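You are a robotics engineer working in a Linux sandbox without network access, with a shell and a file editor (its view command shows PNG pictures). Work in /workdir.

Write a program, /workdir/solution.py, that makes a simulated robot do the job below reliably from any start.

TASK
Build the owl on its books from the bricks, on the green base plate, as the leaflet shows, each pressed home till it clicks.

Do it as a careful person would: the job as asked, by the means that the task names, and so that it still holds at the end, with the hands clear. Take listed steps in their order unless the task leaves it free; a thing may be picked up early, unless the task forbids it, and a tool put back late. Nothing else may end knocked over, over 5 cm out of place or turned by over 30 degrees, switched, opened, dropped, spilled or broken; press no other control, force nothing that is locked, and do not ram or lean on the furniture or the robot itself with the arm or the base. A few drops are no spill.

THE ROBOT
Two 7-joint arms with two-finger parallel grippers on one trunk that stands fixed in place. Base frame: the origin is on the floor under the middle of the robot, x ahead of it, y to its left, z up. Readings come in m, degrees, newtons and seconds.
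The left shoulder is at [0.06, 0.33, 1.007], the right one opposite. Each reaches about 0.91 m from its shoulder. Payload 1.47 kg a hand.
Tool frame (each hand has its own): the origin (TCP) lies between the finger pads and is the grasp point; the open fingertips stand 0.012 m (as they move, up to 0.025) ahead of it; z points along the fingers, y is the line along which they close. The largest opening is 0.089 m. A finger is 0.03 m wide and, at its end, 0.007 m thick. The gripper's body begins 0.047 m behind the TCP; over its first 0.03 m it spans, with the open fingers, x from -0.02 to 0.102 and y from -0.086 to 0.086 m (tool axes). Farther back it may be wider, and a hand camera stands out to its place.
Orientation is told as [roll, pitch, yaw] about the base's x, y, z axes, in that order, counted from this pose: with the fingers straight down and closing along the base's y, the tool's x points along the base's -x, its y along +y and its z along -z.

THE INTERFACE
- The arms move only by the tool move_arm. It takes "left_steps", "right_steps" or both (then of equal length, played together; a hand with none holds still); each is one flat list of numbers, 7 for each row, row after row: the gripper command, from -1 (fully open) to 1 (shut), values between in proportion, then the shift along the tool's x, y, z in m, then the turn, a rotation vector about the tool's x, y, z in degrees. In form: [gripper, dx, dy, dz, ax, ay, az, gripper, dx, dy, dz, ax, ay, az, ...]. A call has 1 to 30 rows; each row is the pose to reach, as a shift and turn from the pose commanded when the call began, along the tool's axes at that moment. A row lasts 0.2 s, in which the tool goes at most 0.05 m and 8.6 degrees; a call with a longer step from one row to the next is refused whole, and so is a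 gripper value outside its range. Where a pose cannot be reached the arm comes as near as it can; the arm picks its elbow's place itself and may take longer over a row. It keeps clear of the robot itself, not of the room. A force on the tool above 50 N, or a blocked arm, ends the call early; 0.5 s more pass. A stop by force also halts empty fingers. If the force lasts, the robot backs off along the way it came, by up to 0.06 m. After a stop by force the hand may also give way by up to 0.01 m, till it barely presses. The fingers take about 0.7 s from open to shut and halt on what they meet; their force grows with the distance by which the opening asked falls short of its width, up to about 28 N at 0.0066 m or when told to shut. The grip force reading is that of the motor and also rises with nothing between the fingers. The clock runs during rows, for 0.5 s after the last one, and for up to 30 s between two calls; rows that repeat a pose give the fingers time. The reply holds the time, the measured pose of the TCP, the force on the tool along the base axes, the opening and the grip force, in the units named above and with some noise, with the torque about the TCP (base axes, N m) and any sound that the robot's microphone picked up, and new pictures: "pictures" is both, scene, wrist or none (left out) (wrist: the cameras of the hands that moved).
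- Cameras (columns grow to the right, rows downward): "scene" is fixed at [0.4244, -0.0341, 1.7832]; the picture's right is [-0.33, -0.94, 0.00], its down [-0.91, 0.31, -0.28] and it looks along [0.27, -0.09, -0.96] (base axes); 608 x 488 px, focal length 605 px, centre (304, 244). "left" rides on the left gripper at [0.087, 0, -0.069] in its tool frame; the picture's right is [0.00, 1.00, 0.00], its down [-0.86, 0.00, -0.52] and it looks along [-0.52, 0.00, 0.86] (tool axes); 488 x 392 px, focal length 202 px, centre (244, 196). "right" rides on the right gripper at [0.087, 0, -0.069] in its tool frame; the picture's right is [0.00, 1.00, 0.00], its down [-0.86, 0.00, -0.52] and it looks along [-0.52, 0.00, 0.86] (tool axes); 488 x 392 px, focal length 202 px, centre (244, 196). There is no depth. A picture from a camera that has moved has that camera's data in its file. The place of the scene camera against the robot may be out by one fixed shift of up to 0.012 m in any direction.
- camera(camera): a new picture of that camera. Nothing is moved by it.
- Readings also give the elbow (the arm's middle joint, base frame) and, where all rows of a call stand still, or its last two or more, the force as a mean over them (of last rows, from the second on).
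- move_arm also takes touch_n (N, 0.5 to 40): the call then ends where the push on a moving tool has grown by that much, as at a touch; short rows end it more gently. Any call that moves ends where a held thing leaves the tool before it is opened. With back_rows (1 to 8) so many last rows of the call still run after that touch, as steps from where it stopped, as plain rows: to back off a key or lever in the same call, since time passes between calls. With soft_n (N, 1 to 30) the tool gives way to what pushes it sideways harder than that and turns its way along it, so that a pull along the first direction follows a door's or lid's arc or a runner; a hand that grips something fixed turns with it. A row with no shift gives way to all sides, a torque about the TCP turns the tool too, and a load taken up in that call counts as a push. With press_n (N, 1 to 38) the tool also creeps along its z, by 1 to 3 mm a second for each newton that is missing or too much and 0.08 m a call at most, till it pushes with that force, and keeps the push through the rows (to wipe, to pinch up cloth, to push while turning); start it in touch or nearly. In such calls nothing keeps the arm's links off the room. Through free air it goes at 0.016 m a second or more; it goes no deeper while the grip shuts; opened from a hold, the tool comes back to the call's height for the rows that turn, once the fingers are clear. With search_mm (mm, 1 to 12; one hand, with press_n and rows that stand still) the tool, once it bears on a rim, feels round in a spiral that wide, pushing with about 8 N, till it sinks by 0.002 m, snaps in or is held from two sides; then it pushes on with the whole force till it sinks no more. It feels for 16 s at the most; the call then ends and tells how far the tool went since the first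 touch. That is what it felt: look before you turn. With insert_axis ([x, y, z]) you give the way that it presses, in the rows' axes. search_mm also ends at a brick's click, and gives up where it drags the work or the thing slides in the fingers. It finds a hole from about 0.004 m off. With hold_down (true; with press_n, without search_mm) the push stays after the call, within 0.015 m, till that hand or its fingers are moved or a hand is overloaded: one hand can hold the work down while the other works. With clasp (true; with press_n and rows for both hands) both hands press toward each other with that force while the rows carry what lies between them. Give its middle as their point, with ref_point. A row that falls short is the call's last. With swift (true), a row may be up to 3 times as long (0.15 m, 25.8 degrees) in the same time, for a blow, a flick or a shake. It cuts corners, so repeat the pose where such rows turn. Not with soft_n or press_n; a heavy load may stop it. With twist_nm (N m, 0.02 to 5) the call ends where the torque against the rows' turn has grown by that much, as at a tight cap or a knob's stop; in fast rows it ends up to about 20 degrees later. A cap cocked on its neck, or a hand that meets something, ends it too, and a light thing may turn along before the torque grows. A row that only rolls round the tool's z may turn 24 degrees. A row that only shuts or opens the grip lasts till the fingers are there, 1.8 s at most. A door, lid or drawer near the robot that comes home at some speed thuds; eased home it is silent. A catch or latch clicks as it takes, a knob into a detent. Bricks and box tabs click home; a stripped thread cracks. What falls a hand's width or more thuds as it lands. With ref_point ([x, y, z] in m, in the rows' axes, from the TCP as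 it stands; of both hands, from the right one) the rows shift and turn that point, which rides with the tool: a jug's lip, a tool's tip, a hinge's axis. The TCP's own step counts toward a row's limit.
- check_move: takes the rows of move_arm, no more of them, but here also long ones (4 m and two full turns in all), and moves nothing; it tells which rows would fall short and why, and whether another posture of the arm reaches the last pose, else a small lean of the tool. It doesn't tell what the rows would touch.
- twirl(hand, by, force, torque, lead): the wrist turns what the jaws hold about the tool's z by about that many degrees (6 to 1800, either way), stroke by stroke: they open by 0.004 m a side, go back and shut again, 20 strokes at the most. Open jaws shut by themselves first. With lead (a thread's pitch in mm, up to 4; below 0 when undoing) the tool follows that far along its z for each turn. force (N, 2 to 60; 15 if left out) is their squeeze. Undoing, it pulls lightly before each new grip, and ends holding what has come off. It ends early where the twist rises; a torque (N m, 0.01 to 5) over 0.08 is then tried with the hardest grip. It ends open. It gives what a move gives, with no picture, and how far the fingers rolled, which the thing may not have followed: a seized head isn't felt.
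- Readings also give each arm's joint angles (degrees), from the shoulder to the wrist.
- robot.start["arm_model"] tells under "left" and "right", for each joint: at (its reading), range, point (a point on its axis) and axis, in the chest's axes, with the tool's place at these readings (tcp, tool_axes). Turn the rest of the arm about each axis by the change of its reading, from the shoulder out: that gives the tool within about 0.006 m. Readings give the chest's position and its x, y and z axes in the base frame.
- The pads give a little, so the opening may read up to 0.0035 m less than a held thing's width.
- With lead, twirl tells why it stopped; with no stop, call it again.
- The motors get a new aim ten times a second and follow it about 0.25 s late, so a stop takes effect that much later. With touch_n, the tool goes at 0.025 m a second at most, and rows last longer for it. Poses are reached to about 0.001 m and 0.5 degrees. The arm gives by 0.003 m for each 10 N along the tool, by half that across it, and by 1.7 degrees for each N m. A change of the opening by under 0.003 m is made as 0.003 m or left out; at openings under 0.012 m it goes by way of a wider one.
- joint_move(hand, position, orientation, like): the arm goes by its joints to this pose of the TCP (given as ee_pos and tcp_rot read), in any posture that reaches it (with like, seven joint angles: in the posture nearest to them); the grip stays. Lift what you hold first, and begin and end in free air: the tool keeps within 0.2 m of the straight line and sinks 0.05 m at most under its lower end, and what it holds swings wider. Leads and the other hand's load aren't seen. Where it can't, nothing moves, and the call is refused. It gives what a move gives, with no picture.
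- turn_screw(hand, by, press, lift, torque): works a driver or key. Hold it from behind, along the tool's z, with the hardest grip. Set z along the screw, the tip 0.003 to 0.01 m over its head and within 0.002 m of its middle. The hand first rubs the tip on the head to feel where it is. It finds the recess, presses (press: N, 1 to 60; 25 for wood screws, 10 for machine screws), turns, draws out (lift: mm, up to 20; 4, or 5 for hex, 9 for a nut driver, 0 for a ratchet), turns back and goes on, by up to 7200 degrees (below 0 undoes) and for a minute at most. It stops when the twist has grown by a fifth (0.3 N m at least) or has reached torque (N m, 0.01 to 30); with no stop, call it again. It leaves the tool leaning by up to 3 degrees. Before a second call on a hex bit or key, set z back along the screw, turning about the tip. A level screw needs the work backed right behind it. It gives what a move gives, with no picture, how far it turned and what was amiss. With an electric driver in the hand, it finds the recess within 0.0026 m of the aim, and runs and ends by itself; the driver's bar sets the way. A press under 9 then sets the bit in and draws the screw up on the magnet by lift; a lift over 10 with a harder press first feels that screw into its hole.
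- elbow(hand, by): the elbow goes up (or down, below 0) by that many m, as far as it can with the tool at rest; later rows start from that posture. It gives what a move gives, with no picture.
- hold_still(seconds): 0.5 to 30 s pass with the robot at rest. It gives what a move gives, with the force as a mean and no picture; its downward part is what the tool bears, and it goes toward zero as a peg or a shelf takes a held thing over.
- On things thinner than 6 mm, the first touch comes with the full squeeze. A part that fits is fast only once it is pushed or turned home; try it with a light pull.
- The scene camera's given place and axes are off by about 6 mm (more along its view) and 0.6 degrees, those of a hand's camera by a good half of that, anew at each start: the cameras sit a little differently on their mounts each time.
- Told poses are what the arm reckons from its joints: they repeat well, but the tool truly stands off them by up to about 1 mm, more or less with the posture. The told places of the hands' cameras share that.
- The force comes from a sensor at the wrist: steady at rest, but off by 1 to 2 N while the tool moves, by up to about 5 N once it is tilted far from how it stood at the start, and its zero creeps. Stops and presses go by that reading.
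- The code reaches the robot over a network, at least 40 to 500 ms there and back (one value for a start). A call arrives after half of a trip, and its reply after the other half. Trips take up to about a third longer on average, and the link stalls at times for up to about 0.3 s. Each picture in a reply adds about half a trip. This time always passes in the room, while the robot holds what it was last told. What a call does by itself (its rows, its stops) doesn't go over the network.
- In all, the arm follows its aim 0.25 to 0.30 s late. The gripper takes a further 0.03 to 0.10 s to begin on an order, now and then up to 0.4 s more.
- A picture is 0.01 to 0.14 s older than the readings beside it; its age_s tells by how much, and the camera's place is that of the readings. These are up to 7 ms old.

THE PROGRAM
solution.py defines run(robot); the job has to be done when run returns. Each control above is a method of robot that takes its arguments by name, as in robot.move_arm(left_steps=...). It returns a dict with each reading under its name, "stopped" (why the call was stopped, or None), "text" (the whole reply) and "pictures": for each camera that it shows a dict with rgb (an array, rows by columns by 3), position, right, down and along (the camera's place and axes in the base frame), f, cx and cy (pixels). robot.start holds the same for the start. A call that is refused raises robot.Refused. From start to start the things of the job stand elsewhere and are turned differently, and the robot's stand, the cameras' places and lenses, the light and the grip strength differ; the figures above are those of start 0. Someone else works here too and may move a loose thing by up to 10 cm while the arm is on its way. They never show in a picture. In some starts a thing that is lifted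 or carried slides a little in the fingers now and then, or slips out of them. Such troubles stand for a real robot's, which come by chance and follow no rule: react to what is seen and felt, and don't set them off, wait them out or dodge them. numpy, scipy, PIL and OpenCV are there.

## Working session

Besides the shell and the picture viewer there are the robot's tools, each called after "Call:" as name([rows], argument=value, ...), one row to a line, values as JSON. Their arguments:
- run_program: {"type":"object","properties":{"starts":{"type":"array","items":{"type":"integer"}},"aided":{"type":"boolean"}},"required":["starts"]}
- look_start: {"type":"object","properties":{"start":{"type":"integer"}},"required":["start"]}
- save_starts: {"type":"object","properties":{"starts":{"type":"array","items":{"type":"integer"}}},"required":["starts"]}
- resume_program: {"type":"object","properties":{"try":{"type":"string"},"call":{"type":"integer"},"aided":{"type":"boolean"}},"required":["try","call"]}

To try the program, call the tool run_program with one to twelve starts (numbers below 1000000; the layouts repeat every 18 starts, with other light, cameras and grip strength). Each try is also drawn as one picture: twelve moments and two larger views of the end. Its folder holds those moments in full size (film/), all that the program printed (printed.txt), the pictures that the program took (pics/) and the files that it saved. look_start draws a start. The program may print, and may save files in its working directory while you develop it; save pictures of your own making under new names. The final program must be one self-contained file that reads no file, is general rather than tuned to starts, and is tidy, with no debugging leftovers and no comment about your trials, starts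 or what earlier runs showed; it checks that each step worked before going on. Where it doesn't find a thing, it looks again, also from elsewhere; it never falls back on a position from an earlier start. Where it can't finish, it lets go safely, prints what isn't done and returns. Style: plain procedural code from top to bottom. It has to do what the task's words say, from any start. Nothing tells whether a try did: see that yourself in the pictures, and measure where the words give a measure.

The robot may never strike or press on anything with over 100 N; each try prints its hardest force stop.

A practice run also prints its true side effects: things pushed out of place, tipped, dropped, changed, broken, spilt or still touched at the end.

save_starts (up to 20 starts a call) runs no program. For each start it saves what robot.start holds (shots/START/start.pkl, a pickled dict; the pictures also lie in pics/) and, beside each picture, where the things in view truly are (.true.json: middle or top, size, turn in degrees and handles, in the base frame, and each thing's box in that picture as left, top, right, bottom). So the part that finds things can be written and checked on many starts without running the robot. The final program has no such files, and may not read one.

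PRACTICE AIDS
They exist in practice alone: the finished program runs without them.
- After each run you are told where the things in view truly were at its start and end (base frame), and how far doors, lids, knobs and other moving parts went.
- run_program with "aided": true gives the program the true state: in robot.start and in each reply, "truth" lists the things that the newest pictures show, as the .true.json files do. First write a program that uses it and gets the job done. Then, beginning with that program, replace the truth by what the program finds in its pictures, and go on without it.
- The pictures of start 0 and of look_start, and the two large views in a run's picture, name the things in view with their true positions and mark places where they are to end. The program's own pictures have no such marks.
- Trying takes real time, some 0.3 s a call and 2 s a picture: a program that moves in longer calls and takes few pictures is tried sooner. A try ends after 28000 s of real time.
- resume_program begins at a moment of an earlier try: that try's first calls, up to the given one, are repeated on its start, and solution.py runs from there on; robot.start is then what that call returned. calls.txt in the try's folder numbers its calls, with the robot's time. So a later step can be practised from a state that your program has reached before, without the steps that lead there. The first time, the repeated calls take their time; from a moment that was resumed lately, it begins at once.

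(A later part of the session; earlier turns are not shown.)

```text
truly, at the end (base frame, m): green base plate middle [0.571, 0.02, 0.75], turned -13.0 degrees; blue two-by-three brick middle [0.615, -0.161, 0.756], turned 72.0 degrees; blue two-by-three brick middle [0.745, -0.297, 0.756], turned 42.0 degrees; red two-by-four brick middle [0.577, 0.317, 0.756], turned 28.0 degrees; orange one-by-three building plate middle [0.424, 0.178, 0.75], turned 37.0 degrees; brown two-by-two building plate middle [0.668, -0.235, 0.75], turned 107.0 degrees; orange one-by-three building plate middle [0.375, 0.375, 0.75], turned -165.0 degrees; brown two-by-four brick middle [0.682, -0.131, 0.756], turned -170.0 degrees; brown two-by-two brick middle [0.559, -0.261, 0.756], turned -2.0 degrees; white two-by-two brick middle [0.668, -0.349, 0.756], turned 44.0 degrees; brown two-by-two brick middle [0.622, -0.398, 0.756], turned 21.0 degrees; brown two-by-two sloped brick middle [0.467, 0.268, 0.756], turned 65.0 degrees; white two-by-two brick middle [0.723, -0.228, 0.756], turned -108.0 degrees; brown two-by-two sloped brick middle [0.514, 0.446, 0.751], turned -164.0 degrees; orange two-by-three building plate middle [0.609, 0.167, 0.75], turned 155.0 degrees; brown two-by-four building plate middle [0.499, 0.157, 0.75], turned 89.0 degrees
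-0.  -0.1  0.1] str 0.426 rel 0 [ 12.   4.   2. 121.  -0.  41.   0.] None
left [0.417 0.211 0.942] -18 14 err [-0.   0.  -0.5] [-0.4  0.  -0. ] str 0.288 rel 0 [ 15. -27.   4. 151.   3.  42.  -2.] None
left [0.57  0.028 0.843] -81 0 err [ 0.1  0.5 -0.1] [0.3 0.1 0. ] str 0.524 rel -50 [ 24.  31.   8.  96.  -5.  54. -47.] None
left [0.564 0.024 0.843] -31 0 err [-0.6 -0.1 -0.2] [-0.1 -0.1 -0.1] str 0.519 rel 0 [32. 30. -0. 97.  0. 53. -0.] None
left [0.563 0.017 0.843] 19 0 err [ 0.3 -0.4  0.1] [-0.2 -0.1  0. ] str 0.523 rel 50 [ 41.  31. -11.  96.   7.  54.  46.] None
left [0.42  0.18  0.818] -23 0 err [-0.3  0.1  0.2] [ 0.1 -0.2  0.2] str 0.319 rel 0 [ 32.   0. -10. 145.  -0.  35.   0.] None
left [0.37  0.374 0.818] 8 0 err [0.7 0.2 0.8] [0.1 0.2 0.1] str 0.246 rel 0 [ 13. -15. -22. 159. -10.  35.   7.] None
left [0.462 0.269 0.824] -9 0 err [-0.2 -0.8 -0.2] [-0.  -0.1 -0.2] str 0.337 rel 0 [ 24.   2. -15. 141.   1.  37.  -1.] None
left [0.3  0.6  1.08] 50 0 err [-0.5  0.4  0.6] [-0.2  0.2  0.1] str 0.430 rel 1 [ -4. -28. -34. 120. -15.  85.  17.] None
right [ 0.413 -0.355  0.942] -4 14 err [-1.4  0.5  0.2] [ 0.1 -0.   0.1] str 0.269 rel 0 [  1. -32.  -5. 155.  -4.  43.   3.] None
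right [ 0.573 -0.357  0.942] -3 14 err [ 1.5  0.1 -0.7] [ 0.   0.1 -0. ] str 0.413 rel 0 [  3.   1.  -6. 124.   0.  40.  -0.] None
right [ 0.576 -0.17   0.942] 17 14 err [-0.8 -0.5  0.6] [-0.1  0.1 -0.2] str 0.436 rel 0 [ 13.   6.   4. 119.  -1.  42.   1.] None
right [ 0.419 -0.177  0.942] 23 14 err [-0.  -0.9 -0.7] [ 0.2 -0.1  0.2] str 0.299 rel 0 [ 16. -24.   6. 149.   4.  40.  -4.] None
right [0.563 0.022 0.843] -16 0 err [ 0.3  0.5 -0.1] [-0.2  0.3  0.2] str 0.547 rel -50 [ 24.  36.  14.  88. -10.  57.  56.] None
right [0.564 0.015 0.843] 34 0 err [-0.2  0.1 -0.6] [ 0.1 -0.  -0.1] str 0.541 rel 0 [ 16.  36.  23.  90. -16.  57.  10.] None
right [0.57  0.012 0.843] 84 0 err [-0.1 -0.4  0.2] [ 0.1 -0.1 -0.1] str 0.544 rel 50 [ 10.  39.  31.  89. -23.  58. -37.] None
right [ 0.663 -0.236  0.818] 9 0 err [0.3 0.4 0.8] [0.  0.  0.1] str 0.538 rel 0 [ -2.  37.  13.  91. -10.  53.   6.] None
right [ 0.663 -0.349  0.824] -2 0 err [-0.2 -0.2 -0.5] [-0.1  0.1 -0. ] str 0.532 rel 0 [-9. 35.  9. 93. -7. 53.  4.] None
right [ 0.718 -0.229  0.824] 9 0 err [-0.3 -0.1  0.2] [ 0.1  0.1 -0.2] str 0.594 rel 0 [  1.  48.  11.  70. -10.  62.   5.] None
right [ 0.3  -0.6   1.08] -50 0 err [ 0.1 -1.3 -0.7] [-0.2 -0.3  0.4] str 0.427 rel -1 [-31. -24. -14. 121.  -6.  82.   7.] None
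54.3870165348053

start 4: the program ran to its end; ended at 72 s after 47 calls; force stops 0; side effects: none; picture: runs/005_start4/film.png
truly, at the start (base frame, m): green base plate middle [0.681, 0.03, 0.756], turned -116.0 degrees; blue two-by-three brick middle [0.715, -0.215, 0.763], turned 51.0 degrees; blue two-by-three brick middle [0.83, -0.254, 0.763], turned 170.0 degrees; red two-by-four brick middle [0.559, 0.371, 0.763], turned -77.0 degrees; orange one-by-three building plate middle [0.537, 0.122, 0.756], turned -152.0 degrees; brown two-by-two building plate middle [0.822, -0.156, 0.756], turned 149.0 degrees; orange one-by-three building plate middle [0.517, 0.334, 0.756], turned 117.0 degrees; brown two-by-four brick middle [0.777, -0.081, 0.763], turned -144.0 degrees; brown two-by-two brick middle [0.627, -0.204, 0.763], turned 106.0 degrees; white two-by-two brick middle [0.706, -0.285, 0.763], turned 93.0 degrees; brown two-by-two brick middle [0.683, -0.347, 0.763], turned -102.0 degrees; brown two-by-two sloped brick middle [0.499, 0.222, 0.763], turned -78.0 degrees; white two-by-two brick middle [0.692, -0.132, 0.763], turned 124.0 degrees; brown two-by-two sloped brick middle [0.608, 0.189, 0.763], turned -15.0 degrees; orange two-by-three building plate middle [0.683, 0.249, 0.756], turned -96.0 degrees; brown two-by-four building plate middle [0.578, 0.275, 0.756], turned -74.0 degrees
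truly, at the end (base frame, m): green base plate middle [0.681, 0.03, 0.756], turned -116.0 degrees; blue two-by-three brick middle [0.715, -0.215, 0.763], turned 51.0 degrees; blue two-by-three brick middle [0.83, -0.254, 0.763], turned 170.0 degrees; red two-by-four brick middle [0.559, 0.371, 0.763], turned -77.0 degrees; orange one-by-three building plate middle [0.537, 0.122, 0.756], turned -152.0 degrees; brown two-by-two building plate middle [0.822, -0.156, 0.756], turned 149.0 degrees; orange one-by-three building plate middle [0.517, 0.334, 0.756], turned 117.0 degrees; brown two-by-four brick middle [0.777, -0.081, 0.763], turned -144.0 degrees; brown two-by-two brick middle [0.627, -0.204, 0.763], turned 106.0 degrees; white two-by-two brick middle [0.706, -0.285, 0.763], turned 93.0 degrees; brown two-by-two brick middle [0.683, -0.347, 0.763], turned -102.0 degrees; brown two-by-two sloped brick middle [0.499, 0.222, 0.763], turned -78.0 degrees; white two-by-two brick middle [0.692, -0.132, 0.763], turned 124.0 degrees; brown two-by-two sloped brick middle [0.608, 0.189, 0.763], turned -15.0 degrees; orange two-by-three building plate middle [0.683, 0.249, 0.756], turned -96.0 degrees; brown two-by-four building plate middle [0.578, 0.275, 0.756], turned -74.0 degrees
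.527 rel 0 [ 30.  24. -22.  94.  12.  49.  -7.] None
left [0.525 0.216 0.948] -14 14 err [-0.3  0.5  0.6] [ 0.   0.2 -0. ] str 0.382 rel 0 [ 36.  -6. -22. 131.  -4.  41.   3.] None
left [0.679 0.038 0.849] -76 0 err [0.5 0.1 1.1] [-0.2 -0.  -0.1] str 0.615 rel -50 [ 31.  52. -11.  60.   9.  69. -55.] None
left [0.674 0.034 0.849] -26 0 err [-0.2 -0.4 -0.2] [ 0.1  0.2 -0. ] str 0.613 rel 0 [ 36.  52. -18.  61.  15.  69.  -7.] None
left [0.674 0.027 0.849] 24 0 err [ 0.1  0.2 -0.6] [-0.1 -0.2  0.1] str 0.614 rel 50 [ 41.  54. -28.  60.  24.  70.  40.] None
left [0.533 0.124 0.824] -24 0 err [-0.9 -0.2 -0.1] [-0.1  0.  -0. ] str 0.444 rel 0 [ 46.  21. -24. 117.  12.  44.  -9.] None
left [0.512 0.334 0.824] 1 0 err [0.1 0.1 1.7] [ 0.  -0.1  0.1] str 0.382 rel 0 [ 37.  12. -37. 131.  11.  40.  -8.] None
left [0.495 0.223 0.831] -14 0 err [ 0.5 -0.2 -0.5] [ 0.3  0.  -0.2] str 0.379 rel 0 [ 44.   9. -30. 132.   7.  40.  -5.] None
left [0.3  0.6  1.08] 50 0 err [-1.5  0.2 -0.5] [-0.2 -0.1  0.3] str 0.428 rel 1 [ 11. -35. -43. 120. -23.  88.  25.] None
right [ 0.523 -0.347  0.948] -2 14 err [-0.2  0.5 -0.2] [-0.2 -0.1  0.3] str 0.367 rel 0 [ 31. -11. -32. 134.  -9.  41.   6.] None
right [ 0.683 -0.348  0.948] -2 14 err [-0.4 -0.9 -0.3] [-0.2  0.  -0.2] str 0.516 rel 0 [ 25.  23. -31.  98.  16.  49. -10.] None
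right [ 0.686 -0.158  0.948] 15 14 err [0.3 0.3 0.8] [ 0.3 -0.1 -0.1] str 0.540 rel 0 [ 35.  27. -24.  90.  15.  51.  -9.] None
right [ 0.527 -0.163  0.948] 20 14 err [-0.  -0.6  0.7] [-0.1  0.1 -0.1] str 0.398 rel 0 [ 44.  -3. -24. 128.  -2.  41.   2.] None
right [0.663 0.037 0.847] -20 7 err [-1.4  0.6  0.1] [0.2 0.  0.2] str 0.615 rel -53 [ 45.  54. -22.  60.  14.  64.  46.] None
right [0.664 0.02  0.847] 30 7 err [ 0.6  0.2 -0. ] [-0.1 -0.2 -0.1] str 0.598 rel 0 [ 37.  48. -10.  68.   9.  57.  -4.] None
right [0.678 0.011 0.847] 80 7 err [ 0.1 -0.1 -0.3] [-0.1  0.3  0.2] str 0.618 rel 53 [ 26.  53.   2.  58.   4.  65. -55.] None
right [ 0.802 -0.161  0.821] 13 14 err [-0.3 -0.2 -0. ] [ 0.  -0.2 -0.2] str 0.627 rel 0 [ 20.  61. -14.  52.  15.  54.  -6.] None
right [ 0.701 -0.285  0.831] 4 0 err [-0.7 -0.1 -0.3] [ 0.2 -0.1  0.1] str 0.570 rel 0 [ 16.  43. -17.  80.  14.  59.  -8.] None
right [ 0.688 -0.133  0.831] 17 0 err [ 0.6  0.5 -0.3] [-0.3  0.1  0. ] str 0.588 rel 0 [ 27.  46. -14.  73.  12.  62.  -6.] None
right [ 0.3  -0.6   1.08] -50 0 err [-0.9 -0.7 -0.4] [ 0.2 -0.1 -0.2] str 0.429 rel -1 [  4. -32. -39. 120. -19.  86.  21.] None
49.58176875114441

start 6: the program ran to its end; ended at 78 s after 47 calls; force stops 0; side effects: none; picture: runs/005_start6/film.png
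truly, at the start (base frame, m): green base plate middle [0.655, -0.076, 0.758], turned -13.0 degrees; blue two-by-three brick middle [0.63, -0.335, 0.765], turned -171.0 degrees; blue two-by-three brick middle [0.629, -0.457, 0.765], turned -96.0 degrees; red two-by-four brick middle [0.662, 0.282, 0.765], turned 69.0 degrees; orange one-by-three building plate middle [0.709, 0.358, 0.753], turned 160.0 degrees; brown two-by-two building plate middle [0.641, -0.24, 0.758], turned 100.0 degrees; orange one-by-three building plate middle [0.792, 0.105, 0.758], turned -107.0 degrees; brown two-by-four brick middle [0.766, -0.336, 0.765], turned -107.0 degrees; brown two-by-two brick middle [0.572, -0.301, 0.765], turned 89.0 degrees; white two-by-two brick middle [0.565, -0.488, 0.765], turned -12.0 degrees; brown two-by-two brick middle [0.686, -0.424, 0.765], turned 89.0 degrees; brown two-by-two sloped brick middle [0.744, 0.281, 0.765], turned -91.0 degrees; white two-by-two brick middle [0.752, -0.24, 0.765], turned 67.0 degrees; brown two-by-two sloped brick middle [0.636, 0.081, 0.765], turned -24.0 degrees; orange two-by-three building plate middle [0.733, 0.109, 0.758], turned 89.0 degrees; brown two-by-four building plate middle [0.656, 0.179, 0.758], turned -113.0 degrees
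truly, at the end (base frame, m): green base plate middle [0.655, -0.076, 0.758], turned -13.0 degrees; blue two-by-three brick middle [0.63, -0.335, 0.765], turned -171.0 degrees; blue two-by-three brick middle [0.629, -0.457, 0.765], turned -96.0 degrees; red two-by-four brick middle [0.612, 0.244, 0.765], turned 70.0 degrees; orange one-by-three building plate middle [0.709, 0.358, 0.753], turned 160.0 degrees; brown two-by-two building plate middle [0.641, -0.24, 0.758], turned 100.0 degrees; orange one-by-three building plate middle [0.792, 0.105, 0.758], turned -107.0 degrees; brown two-by-four brick middle [0.766, -0.336, 0.765], turned -107.0 degrees; brown two-by-two brick middle [0.572, -0.301, 0.765], turned 89.0 degrees; white two-by-two brick middle [0.565, -0.488, 0.765], turned -12.0 degrees; brown two-by-two brick middle [0.686, -0.424, 0.765], turned 89.0 degrees; brown two-by-two sloped brick middle [0.744, 0.281, 0.765], turned -91.0 degrees; white two-by-two brick middle [0.752, -0.24, 0.765], turned 67.0 degrees; brown two-by-two sloped brick middle [0.636, 0.081, 0.765], turned -24.0 degrees; orange two-by-three building plate middle [0.733, 0.109, 0.758], turned 89.0 degrees; brown two-by-four building plate middle [0.656, 0.179, 0.758], turned -113.0 degrees
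0.532 rel 0 [20. 23.  0. 93.  0. 50.  0.] None
left [0.504 0.123 0.95 ] -25 14 err [-0.4  1.1 -0. ] [ 0.1 -0.  -0.2] str 0.391 rel 0 [ 22.  -4.   3. 129.   0.  41.  -0.] None
left [ 0.653 -0.057  0.849] -84 7 err [ 0.2 -0.7  0.6] [-0.2 -0.   0.2] str 0.619 rel -53 [ 26.  54.  10.  58.  -2.  64. -51.] None
left [ 0.639 -0.065  0.849] -34 7 err [ 0.1 -0.1  0.3] [-0.1 -0.1 -0.2] str 0.600 rel 0 [35. 48. -1. 68.  1. 57. -1.] None
left [ 0.636 -0.081  0.849] 16 7 err [-0.1  0.5 -0.5] [-0.1  0.2 -0.1] str 0.619 rel 53 [ 44.  54. -12.  58.   5.  65.  50.] None
left [0.704 0.358 0.821] 2 0 err [-0.3  0.5  1.2] [ 0.  -0.1  0.1] str 0.572 rel 0 [  6.  44. -12.  79.  10.  58.  -6.] None
left [0.772 0.111 0.823] -17 14 err [-0.3 -1.1 -0.3] [-0.1 -0.1 -0.2] str 0.612 rel 0 [20. 56. -5. 62.  6. 49. -3.] None
left [0.739 0.281 0.833] -4 0 err [-0.4  0.4  0.2] [ 0.2 -0.  -0. ] str 0.609 rel 0 [ 10.  51. -11.  63.   9.  66.  -4.] None
left [0.3  0.6  1.08] 50 0 err [-0.7 -1.3  1. ] [-0.2  0.1  0.1] str 0.429 rel 1 [ -6. -28. -32. 120. -14.  85.  16.] None
right [ 0.499 -0.44   0.95 ] -14 14 err [ 0.2 -0.7 -0.9] [-0.1  0.1 -0.2] str 0.359 rel 0 [ 24. -14. -36. 136. -13.  42.  10.] None
right [ 0.658 -0.443  0.95 ] -11 14 err [ 0.6  0.1 -0.6] [0.  0.1 0. ] str 0.504 rel 0 [ 22.  22. -37. 101.  18.  49. -11.] None
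right [ 0.658 -0.254  0.95 ] 7 14 err [ 0.3 -0.   1.2] [-0.  -0.  -0.2] str 0.498 rel 0 [ 33.  18. -29. 103.  12.  47.  -8.] None
right [ 0.498 -0.257  0.95 ] 9 14 err [-0.6 -0.6 -0.5] [ 0.  -0.2 -0.1] str 0.350 rel 0 [ 40. -15. -30. 138. -11.  41.   9.] None
right [ 0.648 -0.072  0.851] -27 0 err [-1.1  0.9 -0.5] [0.  0.1 0.4] str 0.573 rel -50 [ 38.  42. -21.  79.  16.  62.  42.] None
right [ 0.648 -0.079  0.851] 23 0 err [ 0.2 -0.2 -0.4] [ 0.   0.  -0.1] str 0.570 rel 0 [ 31.  40. -11.  80.   8.  61.  -4.] None
right [ 0.653 -0.084  0.851] 73 0 err [ 0.1 -0.1  0.1] [ 0.1 -0.1  0.1] str 0.572 rel 50 [ 25.  40.  -3.  79.   2.  61. -52.] None
right [ 0.636 -0.241  0.826] 9 0 err [-0.4 -0.6  0.9] [-0.1  0.1 -0.1] str 0.512 rel 0 [ 23.  32. -17.  99.  11.  51.  -7.] None
right [ 0.561 -0.487  0.833] -17 0 err [ 0.6  0.3 -0. ] [0.  0.  0.2] str 0.455 rel 0 [  9.  23. -29. 114.  15.  47. -10.] None
right [ 0.747 -0.241  0.833] 7 0 err [ 0.2 -0.1 -0.3] [ 0.1 -0.1 -0. ] str 0.621 rel 0 [ 16.  56. -16.  56.  14.  69.  -6.] None
right [ 0.3  -0.6   1.08] -50 0 err [-0.2  1.6  1.6] [-0.1  0.1 -0.1] str 0.429 rel -1 [  2. -31. -37. 120. -18.  86.  20.] None
55.56908583641052

start 8: the program ran to its end; ended at 70 s after 46 calls; force stops 0; side effects: none; picture: runs/005_start8/film.png
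truly, at the start (base frame, m): green base plate middle [0.738, -0.083, 0.756], turned 93.0 degrees; blue two-by-three brick middle [0.62, -0.304, 0.762], turned 80.0 degrees; blue two-by-three brick middle [0.596, -0.484, 0.762], turned -150.0 degrees; red two-by-four brick middle [0.607, 0.042, 0.762], turned 112.0 degrees; orange one-by-three building plate middle [0.639, 0.342, 0.756], turned -4.0 degrees; brown two-by-two building plate middle [0.554, -0.266, 0.756], turned -111.0 degrees; orange one-by-three building plate middle [0.809, 0.137, 0.756], turned -164.0 degrees; brown two-by-four brick middle [0.69, -0.256, 0.762], turned -96.0 degrees; brown two-by-two brick middle [0.558, -0.21, 0.762], turned 158.0 degrees; white two-by-two brick middle [0.698, -0.356, 0.762], turned 18.0 degrees; brown two-by-two brick middle [0.671, -0.446, 0.762], turned 60.0 degrees; brown two-by-two sloped brick middle [0.769, 0.282, 0.762], turned -95.0 degrees; white two-by-two brick middle [0.62, -0.213, 0.762], turned -164.0 degrees; brown two-by-two sloped brick middle [0.692, 0.276, 0.762], turned 102.0 degrees; orange two-by-three building plate middle [0.77, 0.079, 0.756], turned 35.0 degrees; brown two-by-four building plate middle [0.686, 0.178, 0.756], turned -95.0 degrees
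truly, at the end (base frame, m): green base plate middle [0.738, -0.083, 0.756], turned 93.0 degrees; blue two-by-three brick middle [0.62, -0.304, 0.762], turned 80.0 degrees; blue two-by-three brick middle [0.596, -0.484, 0.762], turned -150.0 degrees; red two-by-four brick middle [0.607, 0.042, 0.762], turned 112.0 degrees; orange one-by-three building plate middle [0.639, 0.342, 0.756], turned -4.0 degrees; brown two-by-two building plate middle [0.554, -0.266, 0.756], turned -111.0 degrees; orange one-by-three building plate middle [0.809, 0.137, 0.756], turned -164.0 degrees; brown two-by-four brick middle [0.69, -0.256, 0.762], turned -96.0 degrees; brown two-by-two brick middle [0.558, -0.21, 0.762], turned 158.0 degrees; white two-by-two brick middle [0.698, -0.356, 0.762], turned 18.0 degrees; brown two-by-two brick middle [0.671, -0.446, 0.762], turned 60.0 degrees; brown two-by-two sloped brick middle [0.769, 0.282, 0.762], turned -95.0 degrees; white two-by-two brick middle [0.62, -0.213, 0.762], turned -164.0 degrees; brown two-by-two sloped brick middle [0.692, 0.276, 0.762], turned 102.0 degrees; orange two-by-three building plate middle [0.77, 0.079, 0.756], turned 35.0 degrees; brown two-by-four building plate middle [0.686, 0.178, 0.756], turned -95.0 degrees
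1.5] [-0.2  0.2  0.1] str 0.609 rel 0 [11. 43. 12. 63. -9. 61.  4.] None
left [0.585 0.113 0.948] -22 14 err [-0.1  0.8 -0.8] [-0.2 -0.   0. ] str 0.463 rel 0 [  5.  11.  18. 112.  -5.  44.   3.] None
left [ 0.731 -0.036  0.836] -81 26 err [ 0.  -0.   0.1] [ 0.2 -0.1 -0.1] str 0.631 rel -59 [  9.  66.  32.  50.  -8.  55. -58.] None
left [ 0.712 -0.067  0.844] -31 14 err [-0.3 -0.5 -0.6] [0.2 0.1 0.2] str 0.634 rel 0 [ 27.  61.  10.  48. -10.  58.   4.] None
left [ 0.693 -0.098  0.836] 19 26 err [0.5 0.3 0.7] [-0.2 -0.4 -0.3] str 0.629 rel 59 [ 45.  62. -12.  52. -15.  54.  66.] None
left [0.634 0.342 0.824] 1 0 err [-2.3  0.3  0.2] [0.1 0.2 0.1] str 0.501 rel 0 [ -0.  29.  -1. 102.   0.  49.  -0.] None
left [0.789 0.142 0.821] -14 14 err [ 0.6 -0.3  0.3] [0.1 0.1 0.2] str 0.621 rel 0 [13. 58.  4. 57. -4. 51.  2.] None
left [0.764 0.282 0.83 ] -4 0 err [-0.1  0.8 -0.4] [-0.1 -0.1 -0.2] str 0.633 rel 0 [ 3. 60.  2. 48. -1. 72.  0.] None
left [0.3  0.6  1.08] 50 0 err [-0.9 -1.9  0.5] [0.1 0.2 0.1] str 0.428 rel 1 [-22. -25. -21. 121.  -9.  83.  10.] None
right [ 0.582 -0.448  0.948] -13 14 err [ 0.4 -0.7 -0.5] [-0.1  0.1 -0.2] str 0.434 rel 0 [  5.   5. -18. 119.   2.  42.  -1.] None
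right [ 0.741 -0.451  0.948] -10 14 err [-0.2  0.6  0.6] [-0.  -0.1 -0.1] str 0.581 rel 0 [  0.  36. -14.  76.  10.  56.  -5.] None
right [ 0.741 -0.26   0.948] 6 14 err [-0.4 -0.8 -0.2] [ 0.1 -0.1  0.2] str 0.573 rel 0 [ 14.  33. -11.  79.   8.  54.  -4.] None
right [ 0.581 -0.262  0.948] 7 14 err [0.1 0.9 0.4] [ 0.2  0.2 -0.3] str 0.425 rel 0 [ 19.   3. -11. 121.   1.  42.  -0.] None
right [ 0.721 -0.073  0.847] -30 7 err [-0.8 -0.8 -0.2] [-0.3 -0.3  0.3] str 0.618 rel -53 [ 28.  54. -10.  58.   2.  64.  51.] None
right [ 0.72  -0.09   0.847] 20 7 err [ 0.7 -0.1 -0.6] [ 0.2  0.2 -0.1] str 0.602 rel 0 [19. 49.  2. 67. -1. 58.  1.] None
right [ 0.731 -0.101  0.847] 70 7 err [-0.9  0.7  0.4] [-0.2 -0.  -0. ] str 0.620 rel 53 [ 10.  54.  13.  57.  -6.  65. -50.] None
right [ 0.549 -0.267  0.824] 7 0 err [ 0.3 -0.3 -0.6] [0.2 0.  0. ] str 0.423 rel 0 [ 10.  16.  -3. 122.   1.  42.  -1.] None
right [ 0.693 -0.356  0.83 ] -2 0 err [0.6 0.3 0.6] [-0.1  0.2  0.1] str 0.564 rel 0 [ 2. 40. -6. 82.  4. 58. -2.] None
right [ 0.616 -0.214  0.83 ] 12 0 err [-0.3 -0.5 -0.7] [ 0.1  0.  -0. ] str 0.496 rel 0 [ 12.  28.  -1. 104.   1.  49.  -0.] None
right [ 0.3  -0.6   1.08] -50 0 err [-1.5  0.8  0.2] [ 0.1 -0.1  0.1] str 0.428 rel -1 [-15. -26. -26. 121. -11.  83.  13.] None
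48.05352210998535

start 9: the program ran to its end; ended at 73 s after 47 calls; force stops 0; side effects: none; picture: runs/005_start9/film.png
truly, at the start (base frame, m): green base plate middle [0.604, 0.032, 0.747], turned 159.0 degrees; blue two-by-three brick middle [0.672, -0.179, 0.754], turned -54.0 degrees; blue two-by-three brick middle [0.694, -0.356, 0.754], turned 11.0 degrees; red two-by-four brick middle [0.626, 0.437, 0.754], turned 9.0 degrees; orange one-by-three building plate middle [0.702, 0.394, 0.747], turned -87.0 degrees; brown two-by-two building plate middle [0.747, -0.166, 0.747], turned -99.0 degrees; orange one-by-three building plate middle [0.523, 0.375, 0.747], turned 126.0 degrees; brown two-by-four brick middle [0.74, -0.096, 0.754], turned 118.0 degrees; brown two-by-two brick middle [0.583, -0.176, 0.754], turned 98.0 degrees; white two-by-two brick middle [0.77, -0.286, 0.754], turned -53.0 degrees; brown two-by-two brick middle [0.609, -0.366, 0.754], turned -155.0 degrees; brown two-by-two sloped brick middle [0.687, 0.271, 0.754], turned 151.0 degrees; white two-by-two brick middle [0.642, -0.102, 0.754], turned -86.0 degrees; brown two-by-two sloped brick middle [0.578, 0.288, 0.754], turned -114.0 degrees; orange two-by-three building plate middle [0.723, 0.17, 0.747], turned -72.0 degrees; brown two-by-four building plate middle [0.548, 0.193, 0.747], turned 167.0 degrees
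truly, at the end (base frame, m): green base plate middle [0.604, 0.032, 0.747], turned 159.0 degrees; blue two-by-three brick middle [0.672, -0.179, 0.754], turned -54.0 degrees; blue two-by-three brick middle [0.694, -0.356, 0.754], turned 11.0 degrees; red two-by-four brick middle [0.626, 0.437, 0.754], turned 9.0 degrees; orange one-by-three building plate middle [0.702, 0.394, 0.747], turned -87.0 degrees; brown two-by-two building plate middle [0.747, -0.166, 0.747], turned -99.0 degrees; orange one-by-three building plate middle [0.523, 0.375, 0.747], turned 126.0 degrees; brown two-by-four brick middle [0.74, -0.096, 0.754], turned 118.0 degrees; brown two-by-two brick middle [0.583, -0.176, 0.754], turned 98.0 degrees; white two-by-two brick middle [0.77, -0.286, 0.754], turned -53.0 degrees; brown two-by-two brick middle [0.609, -0.366, 0.754], turned -155.0 degrees; brown two-by-two sloped brick middle [0.687, 0.271, 0.754], turned 151.0 degrees; white two-by-two brick middle [0.642, -0.102, 0.754], turned -86.0 degrees; brown two-by-two sloped brick middle [0.578, 0.288, 0.754], turned -114.0 degrees; orange two-by-three building plate middle [0.723, 0.17, 0.747], turned -72.0 degrees; brown two-by-four building plate middle [0.548, 0.193, 0.747], turned 167.0 degrees
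[-0.9  0.1 -1. ] [ 0.5 -0.  -0.2] str 0.452 rel 0 [ 41.  11. -30. 115.   7.  42.  -5.] None
left [0.449 0.22  0.939] -16 14 err [ 0.1 -0.1  0.6] [-0.  -0.1  0. ] str 0.311 rel 0 [ 43. -22. -27. 146. -16.  41.  12.] None
left [0.602 0.04  0.84 ] -79 0 err [-0.  -0.  -0.2] [-0.1  0.2  0. ] str 0.545 rel -50 [ 46.  38. -23.  88.  16.  57. -60.] None
left [0.597 0.036 0.84 ] -29 0 err [ 0.1 -0.3  0.3] [-0.2  0.  -0.1] str 0.542 rel 0 [ 53.  39. -32.  89.  24.  58. -14.] None
left [0.596 0.029 0.84 ] 21 0 err [ 0.4  0.  -0.2] [ 0.1 -0.1  0.2] str 0.545 rel 50 [ 59.  43. -39.  87.  29.  61.  34.] None
left [0.697 0.394 0.815] 6 0 err [-0.1 -0.1  0.6] [0.1 0.3 0. ] str 0.569 rel 0 [ 20.  50. -38.  79.  32.  62. -17.] None
left [0.518 0.375 0.815] 6 0 err [-0.1  0.4 -1.2] [-0.1 -0.2  0.1] str 0.387 rel 0 [ 45.  19. -51. 129.  23.  41. -17.] None
left [0.682 0.271 0.822] -5 0 err [-0.2 -0.8 -0.3] [-0.1 -0.2 -0. ] str 0.552 rel 0 [ 33.  45. -37.  85.  30.  59. -17.] None
left [0.3  0.6  1.08] 50 0 err [2.  0.9 2. ] [ 0.2  0.2 -0.1] str 0.432 rel 1 [ 20. -39. -47. 118. -28.  91.  30.] None
right [ 0.446 -0.345  0.939] -2 14 err [-0.5  0.5 -0.3] [-0.1  0.2  0. ] str 0.296 rel 0 [ 13. -25. -15. 149. -10.  41.   7.] None
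right [ 0.606 -0.346  0.939] -2 14 err [ 0.3 -0.6  0.5] [-0.  -0.3 -0.1] str 0.440 rel 0 [ 15.   7. -17. 118.   3.  41.  -2.] None
right [ 0.609 -0.158  0.939] 17 14 err [-0.9  0.3  0.6] [-0.   0.4 -0. ] str 0.469 rel 0 [ 24.  12.  -7. 111.   2.  44.  -2.] None
right [ 0.452 -0.164  0.939] 23 14 err [ 0.3 -0.8 -1.5] [-0.2 -0.4  0. ] str 0.327 rel 0 [ 30. -16.  -6. 143.  -3.  38.   2.] None
right [0.596 0.034 0.84 ] -16 0 err [-1.1  0.9  0.9] [0.2 0.4 0.2] str 0.578 rel -50 [35. 42. -1. 77.  1. 61. 50.] None
right [0.597 0.028 0.84 ] 34 0 err [0.  0.2 0. ] [-0.2 -0.1  0.1] str 0.575 rel 0 [28. 42.  8. 78. -6. 60.  4.] None
right [0.603 0.024 0.84 ] 84 0 err [-0.   0.  -0.2] [ 0.4 -0.3 -0.1] str 0.576 rel 50 [ 21.  43.  17.  78. -13.  60. -43.] None
right [ 0.743 -0.167  0.815] 13 0 err [-0.  -0.1 -0.2] [-0.   0.2  0.3] str 0.629 rel 0 [13. 59.  2. 52. -2. 69.  0.] None
right [ 0.765 -0.286  0.822] 4 0 err [-0.4 -0.1  0.6] [-0.1  0.1 -0.1] str 0.634 rel 0 [ 4. 61. -0. 48.  0. 72.  0.] None
right [ 0.638 -0.104  0.822] 21 0 err [ 0.2  0.5 -0.2] [ 0.1 -0.2  0.1] str 0.547 rel 0 [18. 38.  5. 88. -4. 54.  2.] None
right [ 0.3  -0.6   1.08] -50 0 err [-0.9  1.5  1.3] [-0.1  0.  -0.3] str 0.428 rel -1 [-15. -26. -26. 120. -11.  84.  13.] None
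50.34903144836426

start 10: the program ran to its end; ended at 74 s after 47 calls; force stops 0; side effects: none; picture: runs/005_start10/film.png
truly, at the start (base frame, m): green base plate middle [0.631, 0.105, 0.76], turned -21.0 degrees; blue two-by-three brick middle [0.622, -0.108, 0.766], turned 89.0 degrees; blue two-by-three brick middle [0.831, -0.202, 0.766], turned -107.0 degrees; red two-by-four brick middle [0.421, 0.473, 0.761], turned -143.0 degrees; orange one-by-three building plate middle [0.697, 0.334, 0.76], turned -9.0 degrees; brown two-by-two building plate middle [0.749, -0.155, 0.76], turned -142.0 degrees; orange one-by-three building plate middle [0.556, 0.262, 0.76], turned 10.0 degrees; brown two-by-four brick middle [0.743, -0.059, 0.766], turned -45.0 degrees; brown two-by-two brick middle [0.622, -0.165, 0.766], turned 106.0 degrees; white two-by-two brick middle [0.766, -0.21, 0.766], turned -147.0 degrees; brown two-by-two brick middle [0.721, -0.307, 0.766], turned 134.0 degrees; brown two-by-two sloped brick middle [0.603, 0.46, 0.766], turned 45.0 degrees; white two-by-two brick middle [0.678, -0.068, 0.766], turned -63.0 degrees; brown two-by-two sloped brick middle [0.724, 0.284, 0.766], turned -46.0 degrees; orange two-by-three building plate middle [0.618, 0.295, 0.76], turned -24.0 degrees; brown two-by-four building plate middle [0.594, 0.217, 0.76], turned 8.0 degrees
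truly, at the end (base frame, m): green base plate middle [0.631, 0.105, 0.76], turned -21.0 degrees; blue two-by-three brick middle [0.622, -0.108, 0.766], turned 89.0 degrees; blue two-by-three brick middle [0.831, -0.202, 0.766], turned -107.0 degrees; red two-by-four brick middle [0.421, 0.473, 0.761], turned -143.0 degrees; orange one-by-three building plate middle [0.697, 0.334, 0.76], turned -9.0 degrees; brown two-by-two building plate middle [0.749, -0.155, 0.76], turned -142.0 degrees; orange one-by-three building plate middle [0.556, 0.262, 0.76], turned 10.0 degrees; brown two-by-four brick middle [0.743, -0.059, 0.766], turned -45.0 degrees; brown two-by-two brick middle [0.622, -0.165, 0.766], turned 106.0 degrees; white two-by-two brick middle [0.766, -0.21, 0.766], turned -147.0 degrees; brown two-by-two brick middle [0.721, -0.307, 0.766], turned 134.0 degrees; brown two-by-two sloped brick middle [0.603, 0.46, 0.766], turned 45.0 degrees; white two-by-two brick middle [0.678, -0.068, 0.766], turned -63.0 degrees; brown two-by-two sloped brick middle [0.724, 0.284, 0.766], turned -46.0 degrees; orange two-by-three building plate middle [0.618, 0.295, 0.76], turned -24.0 degrees; brown two-by-four building plate middle [0.594, 0.217, 0.76], turned 8.0 degrees
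2] -5 14 err [-0.8  0.1  0.1] [ 0.1 -0.1 -0.1] str 0.471 rel 0 [ 21.  12. -17. 110.   5.  45.  -3.] None
left [0.474 0.283 0.952] -7 14 err [-0.2 -0.1 -0.7] [ 0.1 -0.   0. ] str 0.328 rel 0 [ 25. -20. -18. 143.  -9.  42.   7.] None
left [0.628 0.113 0.853] -72 0 err [ 1.  -0.1  0.9] [-0.3 -0.1  0. ] str 0.541 rel -50 [ 30.  34. -12.  90.   8.  57. -55.] None
left [0.623 0.108 0.853] -22 0 err [-0.2 -0.6  0.6] [ 0.1 -0.3 -0.1] str 0.537 rel 0 [ 39.  34. -21.  91.  14.  57.  -8.] None
left [0.624 0.101 0.853] 28 0 err [ 0.2 -0.  -0.8] [-0.   0.2  0. ] str 0.542 rel 50 [ 46.  37. -31.  89.  21.  59.  38.] None
left [0.692 0.334 0.828] 0 0 err [-0.5  0.9  0.1] [-0.   0.1 -0.1] str 0.561 rel 0 [ 18.  42. -25.  83.  20.  59. -11.] None
left [0.551 0.263 0.828] -8 0 err [ 0.2 -0.9 -0.3] [0.2 0.1 0.1] str 0.426 rel 0 [ 35.  18. -28. 121.  12.  44.  -8.] None
left [0.599 0.459 0.834] 13 0 err [ 0.4  0.4 -0.1] [-0.2 -0.  -0.1] str 0.484 rel 0 [ 17.  29. -34. 106.  21.  51. -14.] None
left [0.3  0.6  1.08] 50 0 err [-0.9 -0.5 -0.3] [-0.1 -0.2  0. ] str 0.428 rel 1 [  6. -33. -40. 120. -20.  86.  22.] None
right [ 0.474 -0.283  0.952] 7 14 err [ 1.2 -1.2 -1.9] [-0.1 -0.  -0.1] str 0.328 rel 0 [ 18. -19. -11. 143.  -6.  42.   4.] None
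right [ 0.634 -0.281  0.952] 5 14 err [0.5 0.3 1.2] [-0.4 -0.1 -0.1] str 0.473 rel 0 [ 17.  12. -13. 110.   3.  45.  -2.] None
right [ 0.638 -0.091  0.952] 22 14 err [-0.2 -0.3  0.2] [0.2 0.1 0.2] str 0.519 rel 0 [28. 21. -6. 97.  3. 48. -2.] None
right [ 0.482 -0.098  0.952] 29 14 err [-0.5 -0.  -0.2] [ 0.2  0.1 -0.4] str 0.385 rel 0 [ 32.  -6.  -3. 131.  -0.  41.   1.] None
right [0.612 0.109 0.851] -13 7 err [-0.1  0.4  0.4] [-0.4 -0.2  0.2] str 0.617 rel -53 [42. 52. -3. 59. -4. 64. 54.] None
right [0.616 0.093 0.851] 37 7 err [ 0.5  0.3 -0.8] [0.2 0.2 0.2] str 0.599 rel 0 [32. 48.  9. 68. -8. 57.  3.] None
right [0.63  0.086 0.851] 87 7 err [-0.2 -0.6  0.7] [ 0.1 -0.1 -0.2] str 0.616 rel 53 [ 23.  54.  20.  59. -12.  64. -47.] None
right [ 0.745 -0.156  0.828] 14 0 err [ 0.2  0.6 -0.2] [-0.2 -0.1  0. ] str 0.634 rel 0 [13. 60.  3. 48. -3. 72.  1.] None
right [ 0.753 -0.212  0.833] 10 7 err [-0.9 -0.5  0. ] [ 0.2 -0.1 -0. ] str 0.600 rel 0 [ 8. 50.  2. 68. -2. 56.  1.] None
right [ 0.674 -0.07   0.834] 23 0 err [0.3 0.6 0.3] [-0.2  0.2 -0.2] str 0.597 rel 0 [20. 48.  6. 69. -5. 64.  3.] None
right [ 0.3  -0.6   1.08] -50 0 err [ 2.  -2.2 -0.6] [0.2 0.2 0.3] str 0.431 rel -1 [-15. -25. -26. 120. -11.  83.  12.] None
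49.863399505615234

start 11: the program ran to its end; ended at 68 s after 46 calls; force stops 0; side effects: none; picture: runs/005_start11/film.png
truly, at the start (base frame, m): green base plate middle [0.647, 0.056, 0.75], turned 158.0 degrees; blue two-by-three brick middle [0.711, -0.167, 0.757], turned -129.0 degrees; blue two-by-three brick middle [0.837, -0.187, 0.757], turned -172.0 degrees; red two-by-four brick middle [0.672, 0.468, 0.757], turned 107.0 degrees; orange one-by-three building plate middle [0.54, 0.321, 0.75], turned -41.0 degrees; brown two-by-two building plate middle [0.772, -0.141, 0.75], turned -10.0 degrees; orange one-by-three building plate middle [0.555, 0.376, 0.75], turned -167.0 degrees; brown two-by-four brick middle [0.741, -0.075, 0.757], turned -77.0 degrees; brown two-by-two brick middle [0.624, -0.149, 0.757], turned 104.0 degrees; white two-by-two brick middle [0.727, -0.26, 0.757], turned -99.0 degrees; brown two-by-two brick middle [0.814, -0.304, 0.757], turned -148.0 degrees; brown two-by-two sloped brick middle [0.736, 0.332, 0.757], turned 0.0 degrees; white two-by-two brick middle [0.675, -0.069, 0.757], turned -80.0 degrees; brown two-by-two sloped brick middle [0.607, 0.301, 0.757], turned -150.0 degrees; orange two-by-three building plate middle [0.664, 0.282, 0.75], turned 92.0 degrees; brown two-by-four building plate middle [0.63, 0.384, 0.75], turned -163.0 degrees
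truly, at the end (base frame, m): green base plate middle [0.647, 0.056, 0.75], turned 158.0 degrees; blue two-by-three brick middle [0.711, -0.167, 0.757], turned -129.0 degrees; blue two-by-three brick middle [0.837, -0.187, 0.757], turned -172.0 degrees; red two-by-four brick middle [0.672, 0.468, 0.757], turned 107.0 degrees; orange one-by-three building plate middle [0.54, 0.321, 0.75], turned -41.0 degrees; brown two-by-two building plate middle [0.772, -0.141, 0.75], turned -10.0 degrees; orange one-by-three building plate middle [0.555, 0.376, 0.75], turned -167.0 degrees; brown two-by-four brick middle [0.741, -0.075, 0.757], turned -77.0 degrees; brown two-by-two brick middle [0.624, -0.149, 0.757], turned 104.0 degrees; white two-by-two brick middle [0.727, -0.26, 0.757], turned -99.0 degrees; brown two-by-two brick middle [0.814, -0.304, 0.757], turned -148.0 degrees; brown two-by-two sloped brick middle [0.736, 0.332, 0.757], turned 0.0 degrees; white two-by-two brick middle [0.675, -0.069, 0.757], turned -80.0 degrees; brown two-by-two sloped brick middle [0.607, 0.301, 0.757], turned -150.0 degrees; orange two-by-three building plate middle [0.664, 0.282, 0.75], turned 92.0 degrees; brown two-by-four building plate middle [0.63, 0.384, 0.75], turned -163.0 degrees
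.6] [ 0.2 -0.  -0.3] str 0.489 rel 0 [ 36.  18. -30. 105.  13.  46.  -8.] None
left [0.491 0.24  0.942] -12 14 err [-0.  -0.5  0.3] [-0.   0.   0.2] str 0.344 rel 0 [ 43. -15. -30. 139. -12.  40.   9.] None
left [0.645 0.064 0.843] -75 0 err [-0.4  0.8 -0.3] [-0.1 -0.1  0. ] str 0.571 rel -50 [ 38.  42. -19.  79.  15.  61. -59.] None
left [0.64  0.059 0.843] -25 0 err [ 0.6  0.2 -0.1] [0.1 0.4 0. ] str 0.572 rel 0 [ 45.  44. -28.  79.  22.  63. -12.] None
left [0.64  0.053 0.843] 25 0 err [0.1 0.4 0.1] [-0.1 -0.2 -0.2] str 0.572 rel 50 [ 51.  47. -37.  78.  30.  64.  35.] None
left [0.535 0.321 0.818] -1 0 err [-1.  -1.1  0.8] [ 0.1 -0.1  0.4] str 0.402 rel 0 [ 46.  20. -46. 126.  21.  42. -14.] None
left [0.55  0.376 0.818] 5 0 err [ 0.3 -0.6 -0.1] [ 0.1  0.  -0.3] str 0.421 rel 0 [ 39.  24. -46. 122.  24.  44. -17.] None
left [0.731 0.332 0.825] 0 0 err [0.6 1.  0.3] [-0.1 -0.1  0.3] str 0.599 rel 0 [ 20.  54. -35.  67.  30.  67. -14.] None
left [0.3  0.6  1.08] 50 0 err [1.4 0.8 0.9] [ 0.3  0.2 -0.3] str 0.430 rel 1 [ 18. -38. -46. 119. -27.  90.  28.] None
right [ 0.489 -0.325  0.942] 1 14 err [-0.1 -0.5 -1.6] [-0.2 -0.1 -0.1] str 0.333 rel 0 [ -1. -15.   2. 142.   0.  39.  -0.] None
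right [ 0.649 -0.325  0.942] 1 14 err [ 0.6 -0.2 -0.8] [-0.1  0.2 -0. ] str 0.483 rel 0 [ -1.  15.   2. 107.  -1.  44.   1.] None
right [ 0.653 -0.135  0.942] 18 14 err [-1.5 -0.1  1. ] [-0.   0.1 -0.1] str 0.514 rel 0 [10. 21.  9. 98. -4. 47.  3.] None
right [ 0.495 -0.141  0.942] 23 14 err [ 0.4 -0.3 -0.3] [ 0.  -0.1  0.1] str 0.374 rel 0 [ 11.  -7.  12. 133.   2.  39.  -2.] None
right [0.639 0.058 0.843] -17 0 err [-0.4 -0.2  0.6] [ 0.3  0.1 -0. ] str 0.626 rel -50 [29. 56. 10. 54. -9. 71. 54.] None
right [0.64  0.052 0.843] 33 0 err [ 0.4  0.  -0.2] [-0.2 -0.2  0.3] str 0.624 rel 0 [ 24.  56.  18.  55. -16.  71.   6.] None
right [0.646 0.048 0.843] 83 0 err [-0.1  0.5 -0.7] [ 0.   0.  -0.2] str 0.627 rel 50 [ 21.  58.  25.  52. -22.  73. -42.] None
right [ 0.76  -0.144  0.817] 15 7 err [ 0.4 -0.2  0. ] [-0.3  0.1  0.1] str 0.621 rel 0 [  9.  58.  11.  57. -12.  60.   5.] None
right [ 0.722 -0.26   0.825] 6 0 err [-0.5 -0.  -0.2] [0.3 0.  0. ] str 0.593 rel 0 [ -2.  48.  12.  71. -10.  62.   5.] None
right [ 0.671 -0.071  0.825] 23 0 err [-0.2 -0.2  0.4] [-0.1 -0.   0. ] str 0.591 rel 0 [ 13.  48.  16.  72. -14.  62.   7.] None
right [ 0.3  -0.6   1.08] -50 0 err [ 0.5 -0.6 -1.1] [0.1 0.2 0.1] str 0.429 rel -1 [-30. -23. -14. 120.  -6.  82.   7.] None
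47.34004521369934

start 12: the program ran to its end; ended at 73 s after 47 calls; force stops 0; side effects: none; picture: runs/005_start12/film.png
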